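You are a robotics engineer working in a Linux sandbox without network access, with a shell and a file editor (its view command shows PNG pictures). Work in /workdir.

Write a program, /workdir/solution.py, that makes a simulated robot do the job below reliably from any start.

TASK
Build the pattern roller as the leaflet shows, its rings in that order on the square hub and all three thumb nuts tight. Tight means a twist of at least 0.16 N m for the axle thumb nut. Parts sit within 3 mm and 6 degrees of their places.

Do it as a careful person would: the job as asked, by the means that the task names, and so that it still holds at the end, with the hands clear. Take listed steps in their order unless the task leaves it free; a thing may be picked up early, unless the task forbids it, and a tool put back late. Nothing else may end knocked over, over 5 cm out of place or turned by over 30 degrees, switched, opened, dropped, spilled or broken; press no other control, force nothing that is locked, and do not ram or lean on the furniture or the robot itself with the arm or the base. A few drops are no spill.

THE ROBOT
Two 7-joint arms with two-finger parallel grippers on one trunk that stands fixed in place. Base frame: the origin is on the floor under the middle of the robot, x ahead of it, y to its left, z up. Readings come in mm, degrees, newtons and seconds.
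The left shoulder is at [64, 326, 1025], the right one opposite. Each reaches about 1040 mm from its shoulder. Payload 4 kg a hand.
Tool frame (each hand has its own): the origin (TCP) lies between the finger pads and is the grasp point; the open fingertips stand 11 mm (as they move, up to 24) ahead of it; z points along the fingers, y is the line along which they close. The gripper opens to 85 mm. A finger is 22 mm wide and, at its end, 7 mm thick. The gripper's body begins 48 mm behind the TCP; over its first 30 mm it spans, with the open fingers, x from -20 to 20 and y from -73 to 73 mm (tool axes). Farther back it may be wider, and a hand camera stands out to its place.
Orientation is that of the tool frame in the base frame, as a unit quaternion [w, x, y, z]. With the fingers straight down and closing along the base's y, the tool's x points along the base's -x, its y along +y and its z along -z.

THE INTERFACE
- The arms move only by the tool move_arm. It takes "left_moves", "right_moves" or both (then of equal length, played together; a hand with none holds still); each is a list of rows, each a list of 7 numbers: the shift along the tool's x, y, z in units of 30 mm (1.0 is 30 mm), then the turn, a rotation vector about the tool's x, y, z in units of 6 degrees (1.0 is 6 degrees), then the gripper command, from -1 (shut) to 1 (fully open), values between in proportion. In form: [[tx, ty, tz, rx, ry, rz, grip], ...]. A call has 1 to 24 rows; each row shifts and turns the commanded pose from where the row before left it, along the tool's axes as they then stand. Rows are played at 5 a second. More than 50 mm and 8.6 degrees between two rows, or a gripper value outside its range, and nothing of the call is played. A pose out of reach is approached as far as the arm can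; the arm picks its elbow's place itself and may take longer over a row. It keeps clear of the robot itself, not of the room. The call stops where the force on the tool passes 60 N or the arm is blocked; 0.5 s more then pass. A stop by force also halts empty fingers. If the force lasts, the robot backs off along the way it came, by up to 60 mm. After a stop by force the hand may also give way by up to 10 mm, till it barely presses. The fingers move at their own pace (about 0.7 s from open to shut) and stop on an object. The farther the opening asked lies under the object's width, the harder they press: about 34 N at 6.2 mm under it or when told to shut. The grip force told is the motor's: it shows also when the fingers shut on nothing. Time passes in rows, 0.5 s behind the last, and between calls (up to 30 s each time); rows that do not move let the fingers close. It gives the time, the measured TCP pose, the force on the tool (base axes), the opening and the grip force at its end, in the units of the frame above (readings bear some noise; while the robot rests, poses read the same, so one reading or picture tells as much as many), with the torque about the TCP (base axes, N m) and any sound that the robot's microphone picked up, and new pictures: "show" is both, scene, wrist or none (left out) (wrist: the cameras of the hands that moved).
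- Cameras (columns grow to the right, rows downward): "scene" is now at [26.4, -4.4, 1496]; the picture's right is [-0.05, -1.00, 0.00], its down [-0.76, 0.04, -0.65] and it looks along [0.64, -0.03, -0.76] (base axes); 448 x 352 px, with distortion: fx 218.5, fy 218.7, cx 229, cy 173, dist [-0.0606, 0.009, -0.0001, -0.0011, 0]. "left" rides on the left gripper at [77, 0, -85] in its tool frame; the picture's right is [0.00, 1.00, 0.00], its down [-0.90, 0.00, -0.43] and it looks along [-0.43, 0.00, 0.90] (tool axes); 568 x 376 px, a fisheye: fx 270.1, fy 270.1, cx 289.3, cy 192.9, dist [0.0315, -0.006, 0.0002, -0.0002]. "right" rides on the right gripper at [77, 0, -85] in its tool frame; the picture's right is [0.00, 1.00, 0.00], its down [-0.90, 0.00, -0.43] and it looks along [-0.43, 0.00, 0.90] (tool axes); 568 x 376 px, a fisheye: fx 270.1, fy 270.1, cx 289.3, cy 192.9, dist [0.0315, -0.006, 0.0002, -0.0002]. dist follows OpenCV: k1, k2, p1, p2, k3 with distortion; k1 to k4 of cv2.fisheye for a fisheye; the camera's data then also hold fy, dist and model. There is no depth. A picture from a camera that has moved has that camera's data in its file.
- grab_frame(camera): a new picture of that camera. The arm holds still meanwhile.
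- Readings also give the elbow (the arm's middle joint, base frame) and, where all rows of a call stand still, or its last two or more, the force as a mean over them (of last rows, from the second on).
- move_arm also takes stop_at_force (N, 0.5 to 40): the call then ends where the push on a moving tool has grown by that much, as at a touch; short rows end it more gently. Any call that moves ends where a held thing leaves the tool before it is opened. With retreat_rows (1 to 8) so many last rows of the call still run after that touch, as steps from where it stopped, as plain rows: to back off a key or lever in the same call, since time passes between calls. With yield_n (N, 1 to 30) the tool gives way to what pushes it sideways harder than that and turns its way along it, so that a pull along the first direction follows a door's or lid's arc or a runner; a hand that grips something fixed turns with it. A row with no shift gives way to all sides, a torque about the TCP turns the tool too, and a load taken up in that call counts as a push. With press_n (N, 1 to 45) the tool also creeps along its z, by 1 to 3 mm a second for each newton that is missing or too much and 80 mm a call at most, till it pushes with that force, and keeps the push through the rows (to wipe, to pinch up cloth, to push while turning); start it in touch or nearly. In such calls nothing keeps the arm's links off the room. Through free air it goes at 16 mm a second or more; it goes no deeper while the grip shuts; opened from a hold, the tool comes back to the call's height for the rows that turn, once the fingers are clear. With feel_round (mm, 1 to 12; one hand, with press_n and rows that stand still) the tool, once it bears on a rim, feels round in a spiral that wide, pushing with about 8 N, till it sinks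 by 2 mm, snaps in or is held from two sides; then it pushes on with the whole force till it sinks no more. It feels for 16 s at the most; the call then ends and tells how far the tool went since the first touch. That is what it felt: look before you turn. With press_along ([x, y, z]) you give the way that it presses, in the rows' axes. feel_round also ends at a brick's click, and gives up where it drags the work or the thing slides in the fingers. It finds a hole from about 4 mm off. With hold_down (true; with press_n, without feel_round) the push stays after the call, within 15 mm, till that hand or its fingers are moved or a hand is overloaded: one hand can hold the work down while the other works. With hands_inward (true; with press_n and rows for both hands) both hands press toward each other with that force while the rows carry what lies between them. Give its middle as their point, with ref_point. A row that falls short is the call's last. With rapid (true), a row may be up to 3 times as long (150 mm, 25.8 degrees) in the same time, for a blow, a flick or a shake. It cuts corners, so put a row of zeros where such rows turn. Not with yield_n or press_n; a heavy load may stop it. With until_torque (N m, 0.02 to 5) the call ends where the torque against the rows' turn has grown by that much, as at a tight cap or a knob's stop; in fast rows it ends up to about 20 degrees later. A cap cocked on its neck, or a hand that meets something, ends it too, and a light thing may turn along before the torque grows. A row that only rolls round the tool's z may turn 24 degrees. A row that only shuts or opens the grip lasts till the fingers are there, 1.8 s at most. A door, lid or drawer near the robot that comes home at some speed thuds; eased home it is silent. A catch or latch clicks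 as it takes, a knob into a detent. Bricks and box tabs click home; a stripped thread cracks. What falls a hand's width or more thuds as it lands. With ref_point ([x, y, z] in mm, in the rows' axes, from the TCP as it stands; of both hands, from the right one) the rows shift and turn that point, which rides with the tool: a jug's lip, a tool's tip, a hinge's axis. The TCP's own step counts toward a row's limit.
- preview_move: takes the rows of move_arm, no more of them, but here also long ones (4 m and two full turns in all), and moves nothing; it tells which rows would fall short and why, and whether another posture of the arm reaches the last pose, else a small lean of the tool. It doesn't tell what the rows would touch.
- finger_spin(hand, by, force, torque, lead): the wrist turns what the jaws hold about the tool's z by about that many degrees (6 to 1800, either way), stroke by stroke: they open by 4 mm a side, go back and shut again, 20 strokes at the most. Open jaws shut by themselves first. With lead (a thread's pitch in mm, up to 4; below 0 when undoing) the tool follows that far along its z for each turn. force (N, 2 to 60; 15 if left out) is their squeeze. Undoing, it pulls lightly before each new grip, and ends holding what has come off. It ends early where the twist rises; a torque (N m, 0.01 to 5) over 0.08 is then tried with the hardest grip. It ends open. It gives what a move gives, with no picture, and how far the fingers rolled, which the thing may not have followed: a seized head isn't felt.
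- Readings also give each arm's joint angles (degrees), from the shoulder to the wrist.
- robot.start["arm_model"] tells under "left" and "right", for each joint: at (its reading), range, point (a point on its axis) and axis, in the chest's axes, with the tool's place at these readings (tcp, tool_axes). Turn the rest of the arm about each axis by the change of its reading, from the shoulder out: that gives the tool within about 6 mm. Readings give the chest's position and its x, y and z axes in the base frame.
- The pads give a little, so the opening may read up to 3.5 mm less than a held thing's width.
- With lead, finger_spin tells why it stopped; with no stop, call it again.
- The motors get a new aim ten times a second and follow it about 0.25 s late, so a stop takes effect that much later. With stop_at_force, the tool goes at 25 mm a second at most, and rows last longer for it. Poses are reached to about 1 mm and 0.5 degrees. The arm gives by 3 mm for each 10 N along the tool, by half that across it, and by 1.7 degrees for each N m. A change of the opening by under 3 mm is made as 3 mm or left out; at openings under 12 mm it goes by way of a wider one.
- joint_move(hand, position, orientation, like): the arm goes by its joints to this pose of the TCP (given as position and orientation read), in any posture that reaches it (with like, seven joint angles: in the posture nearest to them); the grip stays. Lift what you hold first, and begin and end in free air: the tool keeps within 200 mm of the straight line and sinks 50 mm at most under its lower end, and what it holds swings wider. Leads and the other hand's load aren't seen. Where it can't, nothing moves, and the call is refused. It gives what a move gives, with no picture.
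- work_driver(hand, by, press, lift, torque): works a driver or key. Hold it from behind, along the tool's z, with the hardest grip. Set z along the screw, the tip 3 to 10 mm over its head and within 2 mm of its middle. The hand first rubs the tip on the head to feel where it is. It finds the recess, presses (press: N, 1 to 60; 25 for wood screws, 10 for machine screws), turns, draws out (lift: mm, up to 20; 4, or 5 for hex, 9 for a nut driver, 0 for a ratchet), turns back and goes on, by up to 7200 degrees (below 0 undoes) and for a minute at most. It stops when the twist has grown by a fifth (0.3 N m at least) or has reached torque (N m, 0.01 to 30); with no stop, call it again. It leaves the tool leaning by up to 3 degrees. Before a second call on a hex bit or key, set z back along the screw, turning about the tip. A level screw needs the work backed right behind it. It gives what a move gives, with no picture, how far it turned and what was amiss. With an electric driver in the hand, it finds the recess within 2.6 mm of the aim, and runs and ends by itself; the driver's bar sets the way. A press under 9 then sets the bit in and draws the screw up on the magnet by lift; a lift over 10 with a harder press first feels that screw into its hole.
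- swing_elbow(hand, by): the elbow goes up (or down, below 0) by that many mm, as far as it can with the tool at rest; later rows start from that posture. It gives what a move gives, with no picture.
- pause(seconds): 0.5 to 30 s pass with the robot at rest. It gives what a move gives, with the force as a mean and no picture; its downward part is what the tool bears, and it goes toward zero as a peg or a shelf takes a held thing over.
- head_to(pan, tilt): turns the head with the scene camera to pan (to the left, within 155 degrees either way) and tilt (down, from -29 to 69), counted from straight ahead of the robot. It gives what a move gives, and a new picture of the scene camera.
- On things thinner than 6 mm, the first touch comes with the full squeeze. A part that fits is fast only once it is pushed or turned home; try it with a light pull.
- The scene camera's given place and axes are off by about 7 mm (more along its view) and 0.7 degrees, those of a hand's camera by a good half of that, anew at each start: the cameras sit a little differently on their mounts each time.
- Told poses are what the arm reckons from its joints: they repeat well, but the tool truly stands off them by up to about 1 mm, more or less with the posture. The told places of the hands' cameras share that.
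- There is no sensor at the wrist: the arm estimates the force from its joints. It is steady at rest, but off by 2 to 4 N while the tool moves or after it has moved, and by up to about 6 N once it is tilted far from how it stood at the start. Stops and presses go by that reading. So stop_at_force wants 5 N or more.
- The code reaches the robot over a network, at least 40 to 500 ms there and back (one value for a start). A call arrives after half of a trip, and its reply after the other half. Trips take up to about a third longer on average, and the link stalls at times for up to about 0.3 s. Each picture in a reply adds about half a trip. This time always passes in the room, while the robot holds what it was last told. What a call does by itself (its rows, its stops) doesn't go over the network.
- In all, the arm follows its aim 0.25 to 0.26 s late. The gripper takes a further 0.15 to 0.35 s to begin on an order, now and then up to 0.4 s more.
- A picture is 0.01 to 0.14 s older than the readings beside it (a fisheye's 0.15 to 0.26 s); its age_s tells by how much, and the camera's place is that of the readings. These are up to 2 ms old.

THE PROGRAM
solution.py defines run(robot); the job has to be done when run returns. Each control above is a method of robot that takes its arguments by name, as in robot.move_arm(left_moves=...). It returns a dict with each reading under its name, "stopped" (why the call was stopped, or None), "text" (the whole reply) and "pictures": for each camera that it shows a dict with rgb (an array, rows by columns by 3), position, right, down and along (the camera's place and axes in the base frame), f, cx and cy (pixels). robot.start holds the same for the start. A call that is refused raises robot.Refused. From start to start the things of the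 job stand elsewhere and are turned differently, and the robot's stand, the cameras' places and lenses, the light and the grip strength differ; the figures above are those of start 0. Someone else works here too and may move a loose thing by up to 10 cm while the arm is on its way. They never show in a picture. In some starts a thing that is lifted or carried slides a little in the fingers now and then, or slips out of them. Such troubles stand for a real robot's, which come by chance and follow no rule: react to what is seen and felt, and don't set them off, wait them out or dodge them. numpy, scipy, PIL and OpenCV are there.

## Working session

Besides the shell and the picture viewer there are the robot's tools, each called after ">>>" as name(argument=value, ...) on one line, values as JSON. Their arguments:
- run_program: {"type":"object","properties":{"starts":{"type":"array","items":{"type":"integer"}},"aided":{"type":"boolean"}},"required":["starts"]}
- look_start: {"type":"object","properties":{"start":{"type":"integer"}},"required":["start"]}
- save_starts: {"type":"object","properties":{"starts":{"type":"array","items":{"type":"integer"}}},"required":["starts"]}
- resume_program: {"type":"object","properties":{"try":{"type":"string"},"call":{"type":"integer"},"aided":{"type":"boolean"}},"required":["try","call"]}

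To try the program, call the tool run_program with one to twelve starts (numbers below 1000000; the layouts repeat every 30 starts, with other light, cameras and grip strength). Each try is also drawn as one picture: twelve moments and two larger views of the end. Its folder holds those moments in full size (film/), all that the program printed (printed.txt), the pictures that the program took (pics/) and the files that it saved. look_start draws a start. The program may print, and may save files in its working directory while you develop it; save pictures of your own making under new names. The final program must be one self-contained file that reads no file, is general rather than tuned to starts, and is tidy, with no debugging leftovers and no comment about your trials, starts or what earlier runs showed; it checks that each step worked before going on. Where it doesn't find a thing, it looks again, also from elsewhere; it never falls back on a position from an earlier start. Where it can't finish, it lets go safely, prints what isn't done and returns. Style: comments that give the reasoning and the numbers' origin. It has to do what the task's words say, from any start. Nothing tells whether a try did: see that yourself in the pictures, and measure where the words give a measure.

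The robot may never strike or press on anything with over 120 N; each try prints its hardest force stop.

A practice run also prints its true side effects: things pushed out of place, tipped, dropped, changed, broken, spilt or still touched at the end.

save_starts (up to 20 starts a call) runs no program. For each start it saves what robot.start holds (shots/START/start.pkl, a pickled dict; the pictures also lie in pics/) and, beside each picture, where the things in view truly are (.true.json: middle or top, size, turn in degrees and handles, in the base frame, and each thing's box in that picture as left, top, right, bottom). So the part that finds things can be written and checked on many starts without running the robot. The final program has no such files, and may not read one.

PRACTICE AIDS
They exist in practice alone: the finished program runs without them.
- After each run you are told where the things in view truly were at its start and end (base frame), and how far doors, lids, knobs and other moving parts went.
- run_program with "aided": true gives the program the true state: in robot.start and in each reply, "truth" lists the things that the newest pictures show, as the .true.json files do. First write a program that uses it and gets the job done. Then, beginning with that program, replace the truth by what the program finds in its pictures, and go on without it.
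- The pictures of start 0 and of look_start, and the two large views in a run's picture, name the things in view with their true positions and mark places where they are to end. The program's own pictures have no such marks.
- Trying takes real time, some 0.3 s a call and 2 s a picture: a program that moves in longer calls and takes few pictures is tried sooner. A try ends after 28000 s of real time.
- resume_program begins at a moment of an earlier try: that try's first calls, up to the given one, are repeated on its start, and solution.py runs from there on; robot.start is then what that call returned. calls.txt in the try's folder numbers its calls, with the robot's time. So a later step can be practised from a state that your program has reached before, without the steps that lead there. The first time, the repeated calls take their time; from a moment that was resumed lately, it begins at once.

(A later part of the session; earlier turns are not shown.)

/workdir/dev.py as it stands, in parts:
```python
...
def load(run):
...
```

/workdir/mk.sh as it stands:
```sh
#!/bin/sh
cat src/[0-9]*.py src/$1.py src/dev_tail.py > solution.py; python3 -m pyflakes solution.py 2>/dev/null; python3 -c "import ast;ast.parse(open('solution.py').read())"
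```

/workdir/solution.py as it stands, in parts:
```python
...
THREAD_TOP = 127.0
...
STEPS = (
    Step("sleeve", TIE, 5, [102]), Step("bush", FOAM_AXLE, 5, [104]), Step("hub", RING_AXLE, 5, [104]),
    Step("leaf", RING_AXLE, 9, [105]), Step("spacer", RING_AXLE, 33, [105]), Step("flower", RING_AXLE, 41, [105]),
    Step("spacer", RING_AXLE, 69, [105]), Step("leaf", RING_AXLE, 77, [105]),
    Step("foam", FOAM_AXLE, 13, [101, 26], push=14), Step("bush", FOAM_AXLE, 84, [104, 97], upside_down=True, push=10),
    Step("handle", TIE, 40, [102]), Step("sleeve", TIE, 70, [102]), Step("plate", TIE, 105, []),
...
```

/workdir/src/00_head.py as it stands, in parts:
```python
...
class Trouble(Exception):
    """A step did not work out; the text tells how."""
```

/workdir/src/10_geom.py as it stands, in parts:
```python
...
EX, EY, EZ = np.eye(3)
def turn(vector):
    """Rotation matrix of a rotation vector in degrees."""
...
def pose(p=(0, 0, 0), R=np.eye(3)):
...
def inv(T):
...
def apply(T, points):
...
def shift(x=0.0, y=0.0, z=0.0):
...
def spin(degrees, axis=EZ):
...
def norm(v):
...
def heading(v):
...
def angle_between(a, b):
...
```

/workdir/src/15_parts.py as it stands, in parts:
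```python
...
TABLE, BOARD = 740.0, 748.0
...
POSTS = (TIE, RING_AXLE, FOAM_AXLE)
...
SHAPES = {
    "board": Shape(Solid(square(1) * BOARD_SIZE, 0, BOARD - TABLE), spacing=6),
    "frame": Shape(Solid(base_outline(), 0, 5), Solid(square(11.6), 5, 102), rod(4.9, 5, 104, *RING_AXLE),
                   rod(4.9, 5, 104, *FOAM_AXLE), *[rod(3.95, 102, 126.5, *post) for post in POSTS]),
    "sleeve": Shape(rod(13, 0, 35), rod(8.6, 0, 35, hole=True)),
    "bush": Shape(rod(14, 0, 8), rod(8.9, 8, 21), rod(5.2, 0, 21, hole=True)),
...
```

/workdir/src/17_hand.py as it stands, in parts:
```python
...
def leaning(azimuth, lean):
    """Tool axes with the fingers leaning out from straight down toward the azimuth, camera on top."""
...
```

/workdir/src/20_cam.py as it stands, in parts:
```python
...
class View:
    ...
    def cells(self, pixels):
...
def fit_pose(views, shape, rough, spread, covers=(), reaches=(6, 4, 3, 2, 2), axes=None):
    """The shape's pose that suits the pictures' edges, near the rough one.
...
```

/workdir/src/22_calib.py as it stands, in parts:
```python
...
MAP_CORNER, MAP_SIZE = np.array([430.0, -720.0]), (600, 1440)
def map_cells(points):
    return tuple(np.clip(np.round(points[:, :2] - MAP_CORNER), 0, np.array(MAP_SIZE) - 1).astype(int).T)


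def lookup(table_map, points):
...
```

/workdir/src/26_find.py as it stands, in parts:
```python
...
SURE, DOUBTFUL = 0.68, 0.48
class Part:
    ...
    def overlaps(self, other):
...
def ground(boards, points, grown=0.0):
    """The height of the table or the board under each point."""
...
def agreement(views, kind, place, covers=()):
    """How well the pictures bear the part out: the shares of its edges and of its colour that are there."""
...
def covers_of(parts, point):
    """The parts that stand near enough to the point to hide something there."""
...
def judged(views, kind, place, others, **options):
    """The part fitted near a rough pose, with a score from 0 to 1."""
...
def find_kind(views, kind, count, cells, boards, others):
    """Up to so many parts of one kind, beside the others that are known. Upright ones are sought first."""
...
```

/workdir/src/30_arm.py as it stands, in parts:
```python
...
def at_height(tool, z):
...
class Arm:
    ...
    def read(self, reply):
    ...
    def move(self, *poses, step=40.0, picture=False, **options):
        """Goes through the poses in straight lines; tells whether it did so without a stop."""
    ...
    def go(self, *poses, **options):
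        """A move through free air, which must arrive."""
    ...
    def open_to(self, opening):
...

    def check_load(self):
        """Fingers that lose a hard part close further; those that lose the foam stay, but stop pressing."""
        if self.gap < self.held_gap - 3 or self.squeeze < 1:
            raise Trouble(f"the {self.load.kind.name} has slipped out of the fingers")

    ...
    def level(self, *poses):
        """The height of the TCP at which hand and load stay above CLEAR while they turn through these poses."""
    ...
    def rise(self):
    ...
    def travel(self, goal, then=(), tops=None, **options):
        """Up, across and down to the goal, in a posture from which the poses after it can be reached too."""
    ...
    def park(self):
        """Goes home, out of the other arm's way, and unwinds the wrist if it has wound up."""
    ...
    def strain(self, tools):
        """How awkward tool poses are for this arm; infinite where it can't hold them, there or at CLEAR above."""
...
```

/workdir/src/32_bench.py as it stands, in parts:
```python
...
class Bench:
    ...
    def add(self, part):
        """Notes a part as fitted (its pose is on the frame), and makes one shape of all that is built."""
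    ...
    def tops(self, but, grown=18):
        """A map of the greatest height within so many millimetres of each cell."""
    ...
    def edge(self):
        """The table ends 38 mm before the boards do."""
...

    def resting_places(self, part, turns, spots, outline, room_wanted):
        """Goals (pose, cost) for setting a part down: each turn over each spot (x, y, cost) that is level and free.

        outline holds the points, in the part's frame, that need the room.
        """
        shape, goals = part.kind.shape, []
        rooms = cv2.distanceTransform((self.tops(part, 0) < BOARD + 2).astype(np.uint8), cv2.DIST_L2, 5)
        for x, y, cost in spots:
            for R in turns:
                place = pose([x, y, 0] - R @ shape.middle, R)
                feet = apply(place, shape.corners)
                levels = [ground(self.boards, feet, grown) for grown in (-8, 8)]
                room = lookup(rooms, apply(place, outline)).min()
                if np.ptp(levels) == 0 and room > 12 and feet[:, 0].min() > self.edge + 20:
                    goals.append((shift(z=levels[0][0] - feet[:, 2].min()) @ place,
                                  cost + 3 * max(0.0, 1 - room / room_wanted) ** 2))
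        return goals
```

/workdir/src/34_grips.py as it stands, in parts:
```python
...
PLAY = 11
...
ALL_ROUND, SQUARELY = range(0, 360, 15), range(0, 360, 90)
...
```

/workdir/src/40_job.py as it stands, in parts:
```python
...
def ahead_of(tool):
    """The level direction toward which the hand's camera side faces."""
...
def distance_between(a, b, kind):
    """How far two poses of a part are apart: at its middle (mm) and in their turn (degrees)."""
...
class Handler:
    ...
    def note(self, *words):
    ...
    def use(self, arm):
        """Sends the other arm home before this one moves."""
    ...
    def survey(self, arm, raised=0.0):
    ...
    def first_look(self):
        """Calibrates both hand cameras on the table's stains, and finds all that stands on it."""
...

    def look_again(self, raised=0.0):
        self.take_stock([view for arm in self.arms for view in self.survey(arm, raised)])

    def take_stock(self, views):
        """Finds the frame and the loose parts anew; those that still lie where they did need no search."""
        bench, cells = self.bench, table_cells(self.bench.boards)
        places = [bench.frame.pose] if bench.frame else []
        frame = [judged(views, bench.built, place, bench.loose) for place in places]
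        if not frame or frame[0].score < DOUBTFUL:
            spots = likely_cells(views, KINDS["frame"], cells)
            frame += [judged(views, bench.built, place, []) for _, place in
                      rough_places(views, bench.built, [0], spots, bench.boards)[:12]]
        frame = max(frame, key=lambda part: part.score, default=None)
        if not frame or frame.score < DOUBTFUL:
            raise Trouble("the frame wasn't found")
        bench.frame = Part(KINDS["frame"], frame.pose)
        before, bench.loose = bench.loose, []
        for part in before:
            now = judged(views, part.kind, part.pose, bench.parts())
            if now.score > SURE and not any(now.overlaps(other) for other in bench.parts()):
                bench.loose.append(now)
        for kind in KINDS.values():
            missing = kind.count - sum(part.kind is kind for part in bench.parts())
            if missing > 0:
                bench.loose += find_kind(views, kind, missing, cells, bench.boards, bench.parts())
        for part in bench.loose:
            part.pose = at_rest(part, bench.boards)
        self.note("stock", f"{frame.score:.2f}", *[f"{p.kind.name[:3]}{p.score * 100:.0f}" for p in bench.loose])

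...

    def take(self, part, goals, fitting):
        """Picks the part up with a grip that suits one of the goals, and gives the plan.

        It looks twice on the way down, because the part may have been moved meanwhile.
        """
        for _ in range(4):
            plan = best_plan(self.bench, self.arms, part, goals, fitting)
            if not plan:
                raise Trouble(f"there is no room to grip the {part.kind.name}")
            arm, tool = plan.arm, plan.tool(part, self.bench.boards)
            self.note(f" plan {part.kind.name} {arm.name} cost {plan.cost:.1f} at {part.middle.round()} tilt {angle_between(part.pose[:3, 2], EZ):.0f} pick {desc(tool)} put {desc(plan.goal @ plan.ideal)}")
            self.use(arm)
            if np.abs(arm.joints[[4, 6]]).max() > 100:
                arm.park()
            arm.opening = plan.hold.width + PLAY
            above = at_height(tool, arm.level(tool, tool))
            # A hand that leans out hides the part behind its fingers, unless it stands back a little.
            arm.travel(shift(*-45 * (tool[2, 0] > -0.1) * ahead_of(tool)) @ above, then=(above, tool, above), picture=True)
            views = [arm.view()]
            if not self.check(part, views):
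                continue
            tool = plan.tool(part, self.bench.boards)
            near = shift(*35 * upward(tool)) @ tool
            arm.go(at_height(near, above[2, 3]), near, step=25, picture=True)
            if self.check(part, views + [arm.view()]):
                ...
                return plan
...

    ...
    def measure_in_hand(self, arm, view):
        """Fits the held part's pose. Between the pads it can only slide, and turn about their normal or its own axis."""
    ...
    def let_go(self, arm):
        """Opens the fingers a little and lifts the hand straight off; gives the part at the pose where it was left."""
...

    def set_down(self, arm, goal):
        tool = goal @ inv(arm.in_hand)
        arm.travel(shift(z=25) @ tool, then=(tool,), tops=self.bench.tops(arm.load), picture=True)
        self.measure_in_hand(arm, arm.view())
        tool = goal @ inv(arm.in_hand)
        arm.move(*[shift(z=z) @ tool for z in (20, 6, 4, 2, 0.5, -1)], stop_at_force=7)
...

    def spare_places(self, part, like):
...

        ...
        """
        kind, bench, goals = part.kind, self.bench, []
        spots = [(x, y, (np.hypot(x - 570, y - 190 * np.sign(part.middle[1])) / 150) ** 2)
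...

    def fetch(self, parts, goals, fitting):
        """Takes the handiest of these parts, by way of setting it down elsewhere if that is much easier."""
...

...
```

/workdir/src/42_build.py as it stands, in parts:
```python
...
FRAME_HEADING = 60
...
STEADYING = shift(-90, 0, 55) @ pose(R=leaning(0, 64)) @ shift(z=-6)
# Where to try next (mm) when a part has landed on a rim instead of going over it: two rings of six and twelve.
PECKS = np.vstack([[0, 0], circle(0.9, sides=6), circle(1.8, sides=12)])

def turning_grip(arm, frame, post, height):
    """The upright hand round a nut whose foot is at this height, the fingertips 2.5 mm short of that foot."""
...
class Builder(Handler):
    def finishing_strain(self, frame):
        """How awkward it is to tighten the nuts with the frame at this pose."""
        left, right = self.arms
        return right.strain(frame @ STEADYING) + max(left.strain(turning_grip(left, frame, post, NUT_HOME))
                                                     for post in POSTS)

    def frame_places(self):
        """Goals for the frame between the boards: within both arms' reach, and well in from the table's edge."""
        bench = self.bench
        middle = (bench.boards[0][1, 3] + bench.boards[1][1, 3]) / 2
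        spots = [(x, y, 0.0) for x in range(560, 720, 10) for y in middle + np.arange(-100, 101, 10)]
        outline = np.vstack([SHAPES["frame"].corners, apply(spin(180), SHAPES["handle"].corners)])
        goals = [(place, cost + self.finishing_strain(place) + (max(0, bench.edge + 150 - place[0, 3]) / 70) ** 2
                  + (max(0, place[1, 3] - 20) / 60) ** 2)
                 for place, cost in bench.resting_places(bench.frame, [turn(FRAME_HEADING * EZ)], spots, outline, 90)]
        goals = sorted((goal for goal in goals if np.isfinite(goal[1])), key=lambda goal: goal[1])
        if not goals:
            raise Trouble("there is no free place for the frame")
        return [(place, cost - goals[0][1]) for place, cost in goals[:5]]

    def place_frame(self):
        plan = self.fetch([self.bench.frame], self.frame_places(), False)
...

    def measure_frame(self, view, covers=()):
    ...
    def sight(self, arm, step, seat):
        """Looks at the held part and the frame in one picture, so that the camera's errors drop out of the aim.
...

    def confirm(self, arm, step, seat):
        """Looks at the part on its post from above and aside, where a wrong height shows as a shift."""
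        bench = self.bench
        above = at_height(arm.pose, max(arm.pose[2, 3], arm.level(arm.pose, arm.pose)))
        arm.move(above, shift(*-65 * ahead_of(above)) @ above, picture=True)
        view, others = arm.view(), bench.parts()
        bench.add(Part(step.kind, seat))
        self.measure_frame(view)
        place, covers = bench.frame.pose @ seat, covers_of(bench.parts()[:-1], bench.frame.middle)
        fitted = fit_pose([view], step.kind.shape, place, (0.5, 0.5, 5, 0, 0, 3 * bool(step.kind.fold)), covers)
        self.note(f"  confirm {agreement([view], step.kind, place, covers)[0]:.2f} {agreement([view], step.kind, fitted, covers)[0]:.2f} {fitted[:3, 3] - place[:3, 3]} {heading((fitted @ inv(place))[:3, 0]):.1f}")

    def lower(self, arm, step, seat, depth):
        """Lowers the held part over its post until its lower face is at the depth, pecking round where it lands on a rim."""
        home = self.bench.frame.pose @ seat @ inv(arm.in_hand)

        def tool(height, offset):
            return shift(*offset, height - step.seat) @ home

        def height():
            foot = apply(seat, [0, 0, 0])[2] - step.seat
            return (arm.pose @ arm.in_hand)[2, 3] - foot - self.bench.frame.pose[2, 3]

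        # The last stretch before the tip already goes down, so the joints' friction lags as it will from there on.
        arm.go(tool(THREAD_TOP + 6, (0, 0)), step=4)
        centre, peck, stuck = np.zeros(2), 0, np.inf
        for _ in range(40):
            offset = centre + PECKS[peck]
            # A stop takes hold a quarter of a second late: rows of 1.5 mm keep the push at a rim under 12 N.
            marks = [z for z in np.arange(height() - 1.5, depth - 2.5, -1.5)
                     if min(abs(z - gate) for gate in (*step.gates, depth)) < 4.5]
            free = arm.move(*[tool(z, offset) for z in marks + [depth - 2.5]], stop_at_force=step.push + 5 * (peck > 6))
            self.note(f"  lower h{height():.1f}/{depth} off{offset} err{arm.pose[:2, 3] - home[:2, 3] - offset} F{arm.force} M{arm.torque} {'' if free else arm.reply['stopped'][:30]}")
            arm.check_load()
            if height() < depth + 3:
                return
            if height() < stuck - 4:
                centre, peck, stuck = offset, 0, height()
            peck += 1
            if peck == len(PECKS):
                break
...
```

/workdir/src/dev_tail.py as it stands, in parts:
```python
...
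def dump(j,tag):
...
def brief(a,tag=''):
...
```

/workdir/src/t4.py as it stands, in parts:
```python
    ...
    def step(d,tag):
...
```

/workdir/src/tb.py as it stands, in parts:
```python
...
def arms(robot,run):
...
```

```bash
cd /workdir && python3 - <<'EOF'
def sub(f,a,b):
    s=open(f).read(); assert s.count(a)==1,(f,a,s.count(a)); open(f,'w').write(s.replace(a,b))
f='src/32_bench.py'
s=open(f).read(); i=s.index('    def resting_places')
s=s[:i]+'''    def resting_places(self, part, turns, xs, ys, outline, room_wanted):
        """For each turn of the part: its poses on level, free ground with its middle on a grid, and how cramped each is.

        outline holds the points, in the part's frame, that need the room.
        """
        shape, spots = part.kind.shape, np.dstack(np.meshgrid(xs, ys, [0.0])).reshape(-1, 1, 3)
        rooms = cv2.distanceTransform((self.tops(part, 0) < BOARD + 2).astype(np.uint8), cv2.DIST_L2, 5)
        for R in turns:
            feet = spots + (shape.corners - shape.middle) @ R.T
            low, high = ground(self.boards, feet, -8).min(1), ground(self.boards, feet, 8).max(1)
            room = lookup(rooms, spots + (outline - shape.middle) @ R.T).min(1)
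            places = np.tile(pose(R=R), (len(spots), 1, 1))
            places[:, :3, 3] = spots[:, 0] - R @ shape.middle + np.outer(low - feet[0, :, 2].min(), EZ)
            free = (low == high) & (room > 12) & (feet[..., 0].min(1) > self.edge + 20)
            yield places[free], 3 * np.maximum(0, 1 - room[free] / room_wanted) ** 2
'''
open(f,'w').write(s)
sub('src/22_calib.py','''    return tuple(np.clip(np.round(points[:, :2] - MAP_CORNER), 0, np.array(MAP_SIZE) - 1).astype(int).T)''','''    cells = np.clip(np.round(points[..., :2] - MAP_CORNER), 0, np.array(MAP_SIZE) - 1).astype(int)
    return cells[..., 0], cells[..., 1]''')
f='src/40_job.py'
s=open(f).read(); i=s.index('        kind, bench, goals = part.kind'); k=s.index('    def fetch')
s=s[:i]+'''        kind, goals = part.kind, []
        ends = [np.eye(3), turn(180 * EX)][:1 + kind.flips]
        attitudes = [like[:3, :3] @ end for end in ends]
        if kind.fold != 1:
            twist = heading(part.pose[2, :3])
            roll = turn(-(90 * round(twist / 90) if kind.name == "hub" else twist) * EZ)
            attitudes += [turn(-tilt * EY) @ roll for tilt in kind.tilts if 80 < tilt < 120]
        turns = [turn(yaw * EZ) @ R for R in attitudes for yaw in ALL_ROUND]
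        grid = range(520, 760, 15), range(-420, 421, 15)
        for R, (places, costs) in zip(turns, self.bench.resting_places(part, turns, *grid, kind.shape.corners, 60)):
            middles = places[:, :3] @ np.r_[kind.shape.middle, 1]
            costs += (np.hypot(middles[:, 0] - 590, middles[:, 1] - 190 * np.sign(part.middle[1])) / 200) ** 2
            if abs(R[2, 2]) < 0.9:
                # To stand it up, the hand comes with its camera toward the part's top and leans back.
                tools, strains = places.copy(), []
                for end in ends:
                    tools[:, :3, :3], tools[:, :3, 3] = leaning(heading(R @ end @ like[2, :3]), -30), middles
                    strains += [arm.strain(tools) for arm in self.arms]
                costs += 2 + np.min(strains, 0)
            elif kind.fold == 1:
                costs += (angle_between(R[:, 0], like[:3, 0]) / 60) ** 2
            goals += [(places[k], costs[k]) for k in np.argsort(costs)[:7:3] if np.isfinite(costs[k])]
        return goals

'''+s[k:]
open(f,'w').write(s)
f='src/42_build.py'
s=open(f).read(); i=s.index('    def finishing_strain'); k=s.index('    def place_frame')
s=s[:i]+'''    def finishing_strain(self, frame):
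        """How awkward it is to tighten the nuts with the frame at this pose."""
        left, right = self.arms
        return right.strain(frame @ STEADYING) + max(left.strain(turning_grip(left, frame, post, NUT_HOME))
                                                     for post in POSTS)

    def frame_places(self):
        """Goals for the frame between the boards: within both arms' reach, and well in from the table's edge."""
        bench = self.bench
        middle = (bench.boards[0][1, 3] + bench.boards[1][1, 3]) / 2
        outline = np.vstack([SHAPES["frame"].corners, apply(spin(180), SHAPES["handle"].corners)])
        places, costs = next(bench.resting_places(bench.frame, [turn(FRAME_HEADING * EZ)], range(560, 720, 10),
                                                  middle + np.arange(-100, 101, 10), outline, 90))
        x, y = places[:, :2, 3].T
        costs += (np.maximum(0, bench.edge + 150 - x) / 70) ** 2 + (np.maximum(0, y - 20) / 60) ** 2
        costs += [self.finishing_strain(place) for place in places]
        if not np.isfinite(costs).any():
            raise Trouble("there is no free place for the frame")
        return [(places[k], costs[k] - costs.min()) for k in np.argsort(costs)[:5]]

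'''+s[k:]
open(f,'w').write(s)
EOF
(python3 pl.py 0 6 > a.txt 2>&1 &  python3 pl.py 6 12 > b.txt 2>&1; wait); cat a.txt b.txt
```

```text
1 fra l0.1(700,52,t0)>(640,91,t0)|T[624.  63.] edge 491 fin 0.4|sle r0.1|bus l4.2 az-57/l65s-30>az-112/l45|hub l0.1|lea l0.4|spa l1.8|flo l0.0|spa l2.1|lea l0.2|foa l0.9|bus l2.6|han r0.2|sle r0.2|pla r1.1|nut r0.5|nut l0.9|nut r0.1 12s
2 fra r2.0(684,-17,t0)>(620,24,t0)|T[604.  -4.] edge 544 fin 0.6|sle r0.2|bus l1.7|hub l0.2|lea l0.3|spa l1.9|flo l0.0|spa l2.6|lea l0.0|foa l1.6|bus l2.8|han r0.7|sle r0.0|pla r1.0|nut r0.2|nut r0.6|nut r5.1 az23/l24s12>az-60/l-30 12s
5 fra l4.6 az-80/l55>az-105/l55(706,-110,t0)>(580,-120,t0)|fra r0.7(580,-120,t0)>(640,21,t0)|T[624.  -7.] edge 495 fin 1.1|sle r0.2|bus l2.6|hub l2.2|lea l0.2|spa l3.0 az-87/l20>az-36/l35|flo l0.1|spa l3.1 az-14/l22>az-35/l35|lea l0.3|foa l0.3|bus l2.9|han r0.1|sle r0.4|pla r1.0|nut r0.1|nut r0.2|nut r0.5 10s
8 fra r2.8(704,-53,t0)>(625,-90,t0)|fra l0.3(625,-90,t0)>(610,39,t0)|T[594.  11.] edge 484 fin 0.4|sle r0.3|bus l1.8|hub l0.3|lea l0.3|spa l2.0|flo l0.2|spa l3.0 az43/l35s11>az12/l24|lea l0.1|foa l0.2(815,290,t14)>(655,225,t0)|foa l0.6|bus l2.9|han r2.3(565,-458,t0)>(655,-105,t0)|han r1.2|sle r2.4|pla r1.0|nut r0.2|nut r0.3|nut r3.1 az-133/l1s-21>az34/l24 25s
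9 fra r1.5(643,-38,t0)>(600,-8,t0)|T[584. -36.] edge 482 fin 0.7|sle r2.3|bus l1.7|hub l0.1|lea l0.4|spa l1.7|flo l0.0|spa l1.9|lea l0.3|foa l0.5|bus l3.1 az-24/l24>az-21/l24|han r2.2(735,-430,t0)>(565,-270,t0)|han r1.0|sle r0.5|pla r1.0|nut r0.2|nut r0.2|nut r1.0 13s
11 fra l2.1(710,69,t0)>(595,165,t0)|fra l0.3(595,165,t0)>(620,59,t0)|T[604.  31.] edge 489 fin 0.3|sle l0.2|bus l3.4 az-73/l52s-23>az-113/l45|hub l0.2|lea l0.4|spa l1.9|flo l0.2|spa l1.8|lea l0.3|foa l0.4|bus l3.0|han r0.2|sle r0.0|pla r1.0|nut r0.2|nut r0.4|nut r1.5 9s
13 fra r1.8(620,-180,t0)>(600,-56,t0)|T[584. -84.] edge 486 fin 1.3|sle r0.2|bus l1.6|hub l0.6|lea l0.4|spa l1.8|flo l0.0|spa l2.9|lea l0.4|foa l0.7|bus l2.7|han r2.3|sle r1.2(834,-448,t90)>(610,-210,t180)|sle r0.1|pla r1.0|nut r0.3|nut r1.1|nut r1.7 13s
14 fra r1.9(558,57,t0)>(610,70,t0)|T[594.  42.] edge 479 fin 0.2|sle r0.3|bus l2.0|hub l0.2|lea l0.4|spa l1.9|flo l0.2|spa l1.9|lea l0.7|foa l1.1|bus l2.9|han r0.5|sle r0.1|pla r1.0|nut r0.2|nut r0.9|nut r4.8 az7/l34s-11>az-57/l-15 11s
19 fra r1.7(695,-65,t0)>(620,-23,t0)|T[604. -52.] edge 529 fin 1.2|sle r0.2|bus l2.2|hub l5.0 az-9/l40>az-45/l40(933,193,t95)>(610,405,t95)|hub l1.8|lea l0.4|spa l1.8|flo l0.0|spa l1.8|lea l0.7|foa l0.7|bus l3.1 az9/l35>az-5/l35|han r1.8(738,-478,t0)>(595,-315,t0)|han r0.8|sle r2.6|pla r1.0|nut r0.2|nut r0.2|nut r1.2 13s
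23 fra l0.1(677,-66,t0)>(610,9,t0)|T[594. -19.] edge 489 fin 0.6|sle r0.2|bus l1.6|hub l0.2|lea l0.4|spa l1.9|flo l0.2|spa l2.2|lea l0.3|foa l1.7|bus l2.7|han r0.4|sle r0.2|pla r1.0|nut r0.6|nut r0.7|nut r1.4 13s
28 fra r0.6(733,-66,t0)>(620,33,t0)|T[604.   5.] edge 485 fin 0.5|sle r0.3|bus l2.0|hub l0.3|lea l0.3|spa l2.0|flo l0.1|spa l3.0|lea l0.8|foa l0.2(815,363,t16)>(655,225,t0)|foa l0.6|bus l2.8|han r0.3|sle r0.1|pla r1.0|nut r0.1|nut r0.2|nut r0.4 19s
29 fra l0.2(674,100,t0)>(650,75,t0)|T[634.  47.] edge 483 fin 0.7|sle r0.2|bus l3.1 az37/l45>az-100/l45|hub l0.1|lea l0.3|spa l1.9|flo l0.0|spa l1.9|lea l0.8|foa l0.3(820,410,t12)>(550,180,t0)|foa l0.6|bus l2.7|han r1.6(752,-311,t0)>(550,-255,t0)|han r0.7|sle r0.7|pla r1.0|nut r0.8|nut l1.5|nut r2.2 18s
```

```bash
cd /workdir && python3 - <<'EOF'
def sub(f,a,b):
    s=open(f).read(); assert s.count(a)==1,(f,a,s.count(a)); open(f,'w').write(s.replace(a,b))
f='src/30_arm.py'
sub(f,'''    def check_load(self):
        """Fingers that lose a hard part close further; those that lose the foam stay, but stop pressing."""
        if self.gap < self.held_gap - 3 or self.squeeze < 1:
''','''    def holds(self):
        """Fingers that lose a hard part close further; those that lose the foam stay, but stop pressing."""
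        return self.gap > self.held_gap - 3 and self.squeeze > 1

    def check_load(self):
        if not self.holds():
''')
f='src/40_job.py'
sub(f,'''    def look_again(self, raised=0.0):
        self.take_stock([view for arm in self.arms for view in self.survey(arm, raised)])

    def take_stock(self, views):
        """Finds the frame and the loose parts anew; those that still lie where they did need no search."""''','''    def recover(self, step, raised):
        """Empties the hands and looks over the whole table again. What is still held goes back where it came from."""
        for arm in self.arms:
            arm.move(arm.pose)
            if arm.load and arm.holds():
                self.set_down(arm, arm.load.pose, measure=False)
            elif arm.load or arm.squeeze > 1:
                arm.load = None
                arm.open_to(max(arm.held_gap, arm.gap) + PLAY)
            arm.rise()
        self.take_stock([view for arm in self.arms for view in self.survey(arm, raised)], step)

    def take_stock(self, views, step=None):
        """Finds the frame and the loose parts anew; those that still lie where they did need no search.

        The part of the step under way may also have fallen onto its post, to its seat or to one of its gates.
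        """''')
sub(f,'''            if missing > 0:
                bench.loose += find_kind(views, kind, missing, cells, bench.boards, bench.parts())
''','''            found = find_kind(views, kind, missing, cells, bench.boards, bench.parts()) if missing else []
            if missing and step and kind is step.kind:
                seats = [shift(z=height - step.seat) @ step.seats()[0] for height in (step.seat, *step.gates)]
                found += [judged(views, kind, frame.pose @ seat, bench.parts(), spread=(1, 1, 3, 2, 2, 10))
                          for seat in seats]
            for part in sorted(found, key=lambda part: -part.score):
                if missing and part.score > DOUBTFUL and not any(part.overlaps(other) for other in bench.loose):
                    bench.loose.append(part)
                    missing -= 1
''')
sub(f,'''    def set_down(self, arm, goal):
        tool = goal @ inv(arm.in_hand)
        arm.travel(shift(z=25) @ tool, then=(tool,), tops=self.bench.tops(arm.load), picture=True)
        self.measure_in_hand(arm, arm.view())
''','''    def set_down(self, arm, goal, measure=True):
        tool = goal @ inv(arm.in_hand)
        arm.travel(shift(z=25) @ tool, then=(tool,), tops=self.bench.tops(arm.load), picture=measure)
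        if measure:
            self.measure_in_hand(arm, arm.view())
''')
sub(f,"def take(self, part, goals, fitting):","def take(self, part, goals, fitting):")
f='src/42_build.py'
s=open(f).read(); i=s.index('    def confirm')
s=s[:i]+'''    def confirm(self, arm, step, seat):
        """Looks at the part on its post from above and aside, where a wrong height shows as a shift."""
        bench = self.bench
        above = at_height(arm.pose, max(arm.pose[2, 3], arm.level(arm.pose, arm.pose)))
        arm.move(above, shift(*-65 * ahead_of(above)) @ above, picture=True)
        view = arm.view()
        self.measure_frame(view, [(step.kind.shape, bench.frame.pose @ seat)])
        place, covers = bench.frame.pose @ seat, covers_of(bench.parts(), bench.frame.middle)
        fitted = fit_pose([view], step.kind.shape, place, (0.5, 0.5, 5, 0, 0, 3 * bool(step.kind.fold)), covers)
        score, high = agreement([view], step.kind, fitted, covers)[0], fitted[2, 3] - place[2, 3]
        self.note(f"  confirm {score:.2f} dz {high:.1f} yaw {heading((fitted @ inv(place))[:3, 0]):.1f}")
        if score < 0.45 or abs(high) > 5:
            raise Trouble(f"the {step.kind.name} isn't seen at its seat")

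    def lower(self, arm, step, seat):
        """Lowers the held part to its seat, pecking round where it lands on a rim; tells whether it got there."""
        def tool(height, offset):
            return shift(*offset, height - step.seat) @ self.bench.frame.pose @ seat @ inv(arm.in_hand)

        def height():
            return (arm.pose @ arm.in_hand - self.bench.frame.pose @ seat)[2, 3] + step.seat

        # The last stretch before the tip already goes down, so the joints' friction lags as it will from there on.
        arm.go(tool(THREAD_TOP + 6, (0, 0)), step=4)
        centre, peck, stuck = np.zeros(2), 0, np.inf
        while peck < len(PECKS):
            offset = centre + PECKS[peck]
            if peck:
                arm.move(shift(z=4) @ arm.pose, tool(stuck + 4, offset))
            # A stop takes hold a quarter of a second late: rows of 1.5 mm keep the push at a rim under 12 N.
            marks = [z for z in np.arange(height() - 1.5, step.seat - 2.5, -1.5)
                     if min(abs(z - gate) for gate in (*step.gates, step.seat)) < 4.5]
            free = arm.move(*[tool(z, offset) for z in marks + [step.seat - 2.5]], stop_at_force=step.push + 5 * (peck > 6))
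            self.note(f"  lower h{height():.1f}/{step.seat} off{offset} F{arm.force} {'' if free else arm.reply['stopped'][:16]}")
            arm.check_load()
            if step.seat + 3 <= height() < stuck - 4:
                # It may only seem high because it has slid in the fingers.
                self.measure_in_hand(arm, arm.view())
                centre, peck, stuck = offset, 0, height()
            if height() < step.seat + 3:
                return True
            peck += 1
        return False

    def fit(self, step):
        bench = self.bench
        parts = [part for part in bench.loose if part.kind is step.kind]
        if not parts:
            raise Trouble(f"the {step.kind.name} wasn't found")
        goals = [(bench.frame.pose @ seat, 0.0) for seat in step.seats()]
        for part in parts:
            for seat, (place, _) in zip(step.seats(), goals):
                away, turned = distance_between(part.pose, place, step.kind)
                if away < 3.5 and turned < 10:
                    bench.loose.remove(part)
                    return bench.add(Part(step.kind, seat))
        # One that hangs on the post is in the way of any other.
        post = apply(bench.frame.pose, [*step.post, 0])
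        plan = self.fetch([part for part in parts if norm((part.middle - post)[:2]) < 8] or parts, goals, True)
        arm, seat = plan.arm, inv(bench.frame.pose) @ plan.goal
        for _ in range(2):
            self.sight(arm, step, seat)
            if self.lower(arm, step, seat):
                self.let_go(arm)
                self.confirm(arm, step, seat)
                return bench.add(Part(step.kind, seat))
        raise Trouble(f"the {step.kind.name} doesn't go down its post")

    def attempt(self, action, step=None):
        """Does the action; after a trouble it looks again, from two heights in turn, and tries anew."""
        for number in range(TRIES):
            try:
                if number:
                    self.recover(step, 50 * (number % 2 == 0))
                return action()
            except (Trouble, self.robot.Refused) as trouble:
                self.note("TROUBLE", trouble)
                if number == TRIES - 1:
                    raise

    def steady_frame(self):
        """Takes the handle with the right hand: the frame is too light to stay put under a nut's twist."""
        arm, bench = self.arms[1], self.bench
        arm.park()
        self.use(arm)
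        arm.opening, tool = 29 + 2 * PLAY, bench.frame.pose @ STEADYING
        above = at_height(tool, arm.level(tool, tool))
        arm.travel(above, then=(tool,), picture=True)
        self.measure_frame(arm.view())
        arm.go(shift(z=35) @ bench.frame.pose @ STEADYING, step=25, picture=True)
        self.measure_frame(arm.view())
        tool = bench.frame.pose @ STEADYING
        if arm.move(shift(z=5) @ tool, tool, stop_at_force=8):
            arm.open_to(0)
        self.note(f" handle gap {arm.gap} F{arm.force} J{arm.joints}")
        if not 24 < arm.gap < 31:
            raise Trouble("the fingers didn't get round the handle")

    def nut_height(self, arm, nut):
        """Measures how high the nut's foot is on its post, against the frame in the same picture."""
        bench, view = self.bench, arm.view()
        self.measure_frame(view)
        covers = covers_of([bench.frame], bench.frame.middle)
        fits = [fit_pose([view], nut.kind.shape, bench.frame.pose @ shift(*nut.pose[:2, 3], z), (0.3, 0.3, 5, 0, 0, 0), covers)
                for z in (NUT_HOME, NUT_CAUGHT)]
        scores = [agreement([view], nut.kind, fitted, covers)[0] for fitted in fits]
        height = (fits[np.argmax(scores)] - bench.frame.pose)[2, 3]
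        self.note(f"  nut s{max(scores):.2f} h{height:.1f}")
        if max(scores) < 0.4:
            raise Trouble("a nut isn't seen on its post")
        return height

    def tighten(self, nut):
        arm, bench, post = self.arms[0], self.bench, nut.pose[:2, 3]
        arm.opening, tool = 27.4 + PLAY, turning_grip(arm, bench.frame.pose, post, NUT_CAUGHT)
        arm.travel(shift(z=25) @ tool, then=(tool,), picture=True)
        tool = turning_grip(arm, bench.frame.pose, post, self.nut_height(arm, nut))
        tool = turning_grip(arm, bench.frame.pose, post, self.nut_height(arm, nut))
        arm.move(shift(z=16) @ tool, shift(z=5) @ tool, tool, stop_at_force=8)
        for by in (1800, 720, 360):
            arm.read(self.robot.finger_spin(hand=arm.name, by=by, lead=PITCH, torque=0.25))
            arm.opening = arm.gap
            brief(arm, f"spin z{arm.pose[2, 3] - tool[2, 3]:.1f} R F{np.array(arm.reply['right_ft_force'])}")
            self.nut_height(arm, nut)
            if arm.reply["fingers rolled"] < by - 20:
                break
'''
s=s.replace('''PECKS = np.vstack''','''TRIES = 5
PECKS = np.vstack''')
open(f,'w').write(s)
EOF
cat > src/t9.py <<'EOF'
TAIL=7
def main(robot):
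    j=Builder(robot); j.first_look(); dump(j,'look'); j.attempt(j.place_frame)
    for k,st in enumerate(STEPS):
        dump(j,k); j.note('STEP',k,st)
        j.attempt(lambda: j.fit(st),st)
    dump(j,16); j.steady_frame(); dump(j,'held')
    j.tighten(j.bench.fitted[-3])
EOF
./mk.sh t9; python3 -c "import solution"
```

```text
(no output)
```

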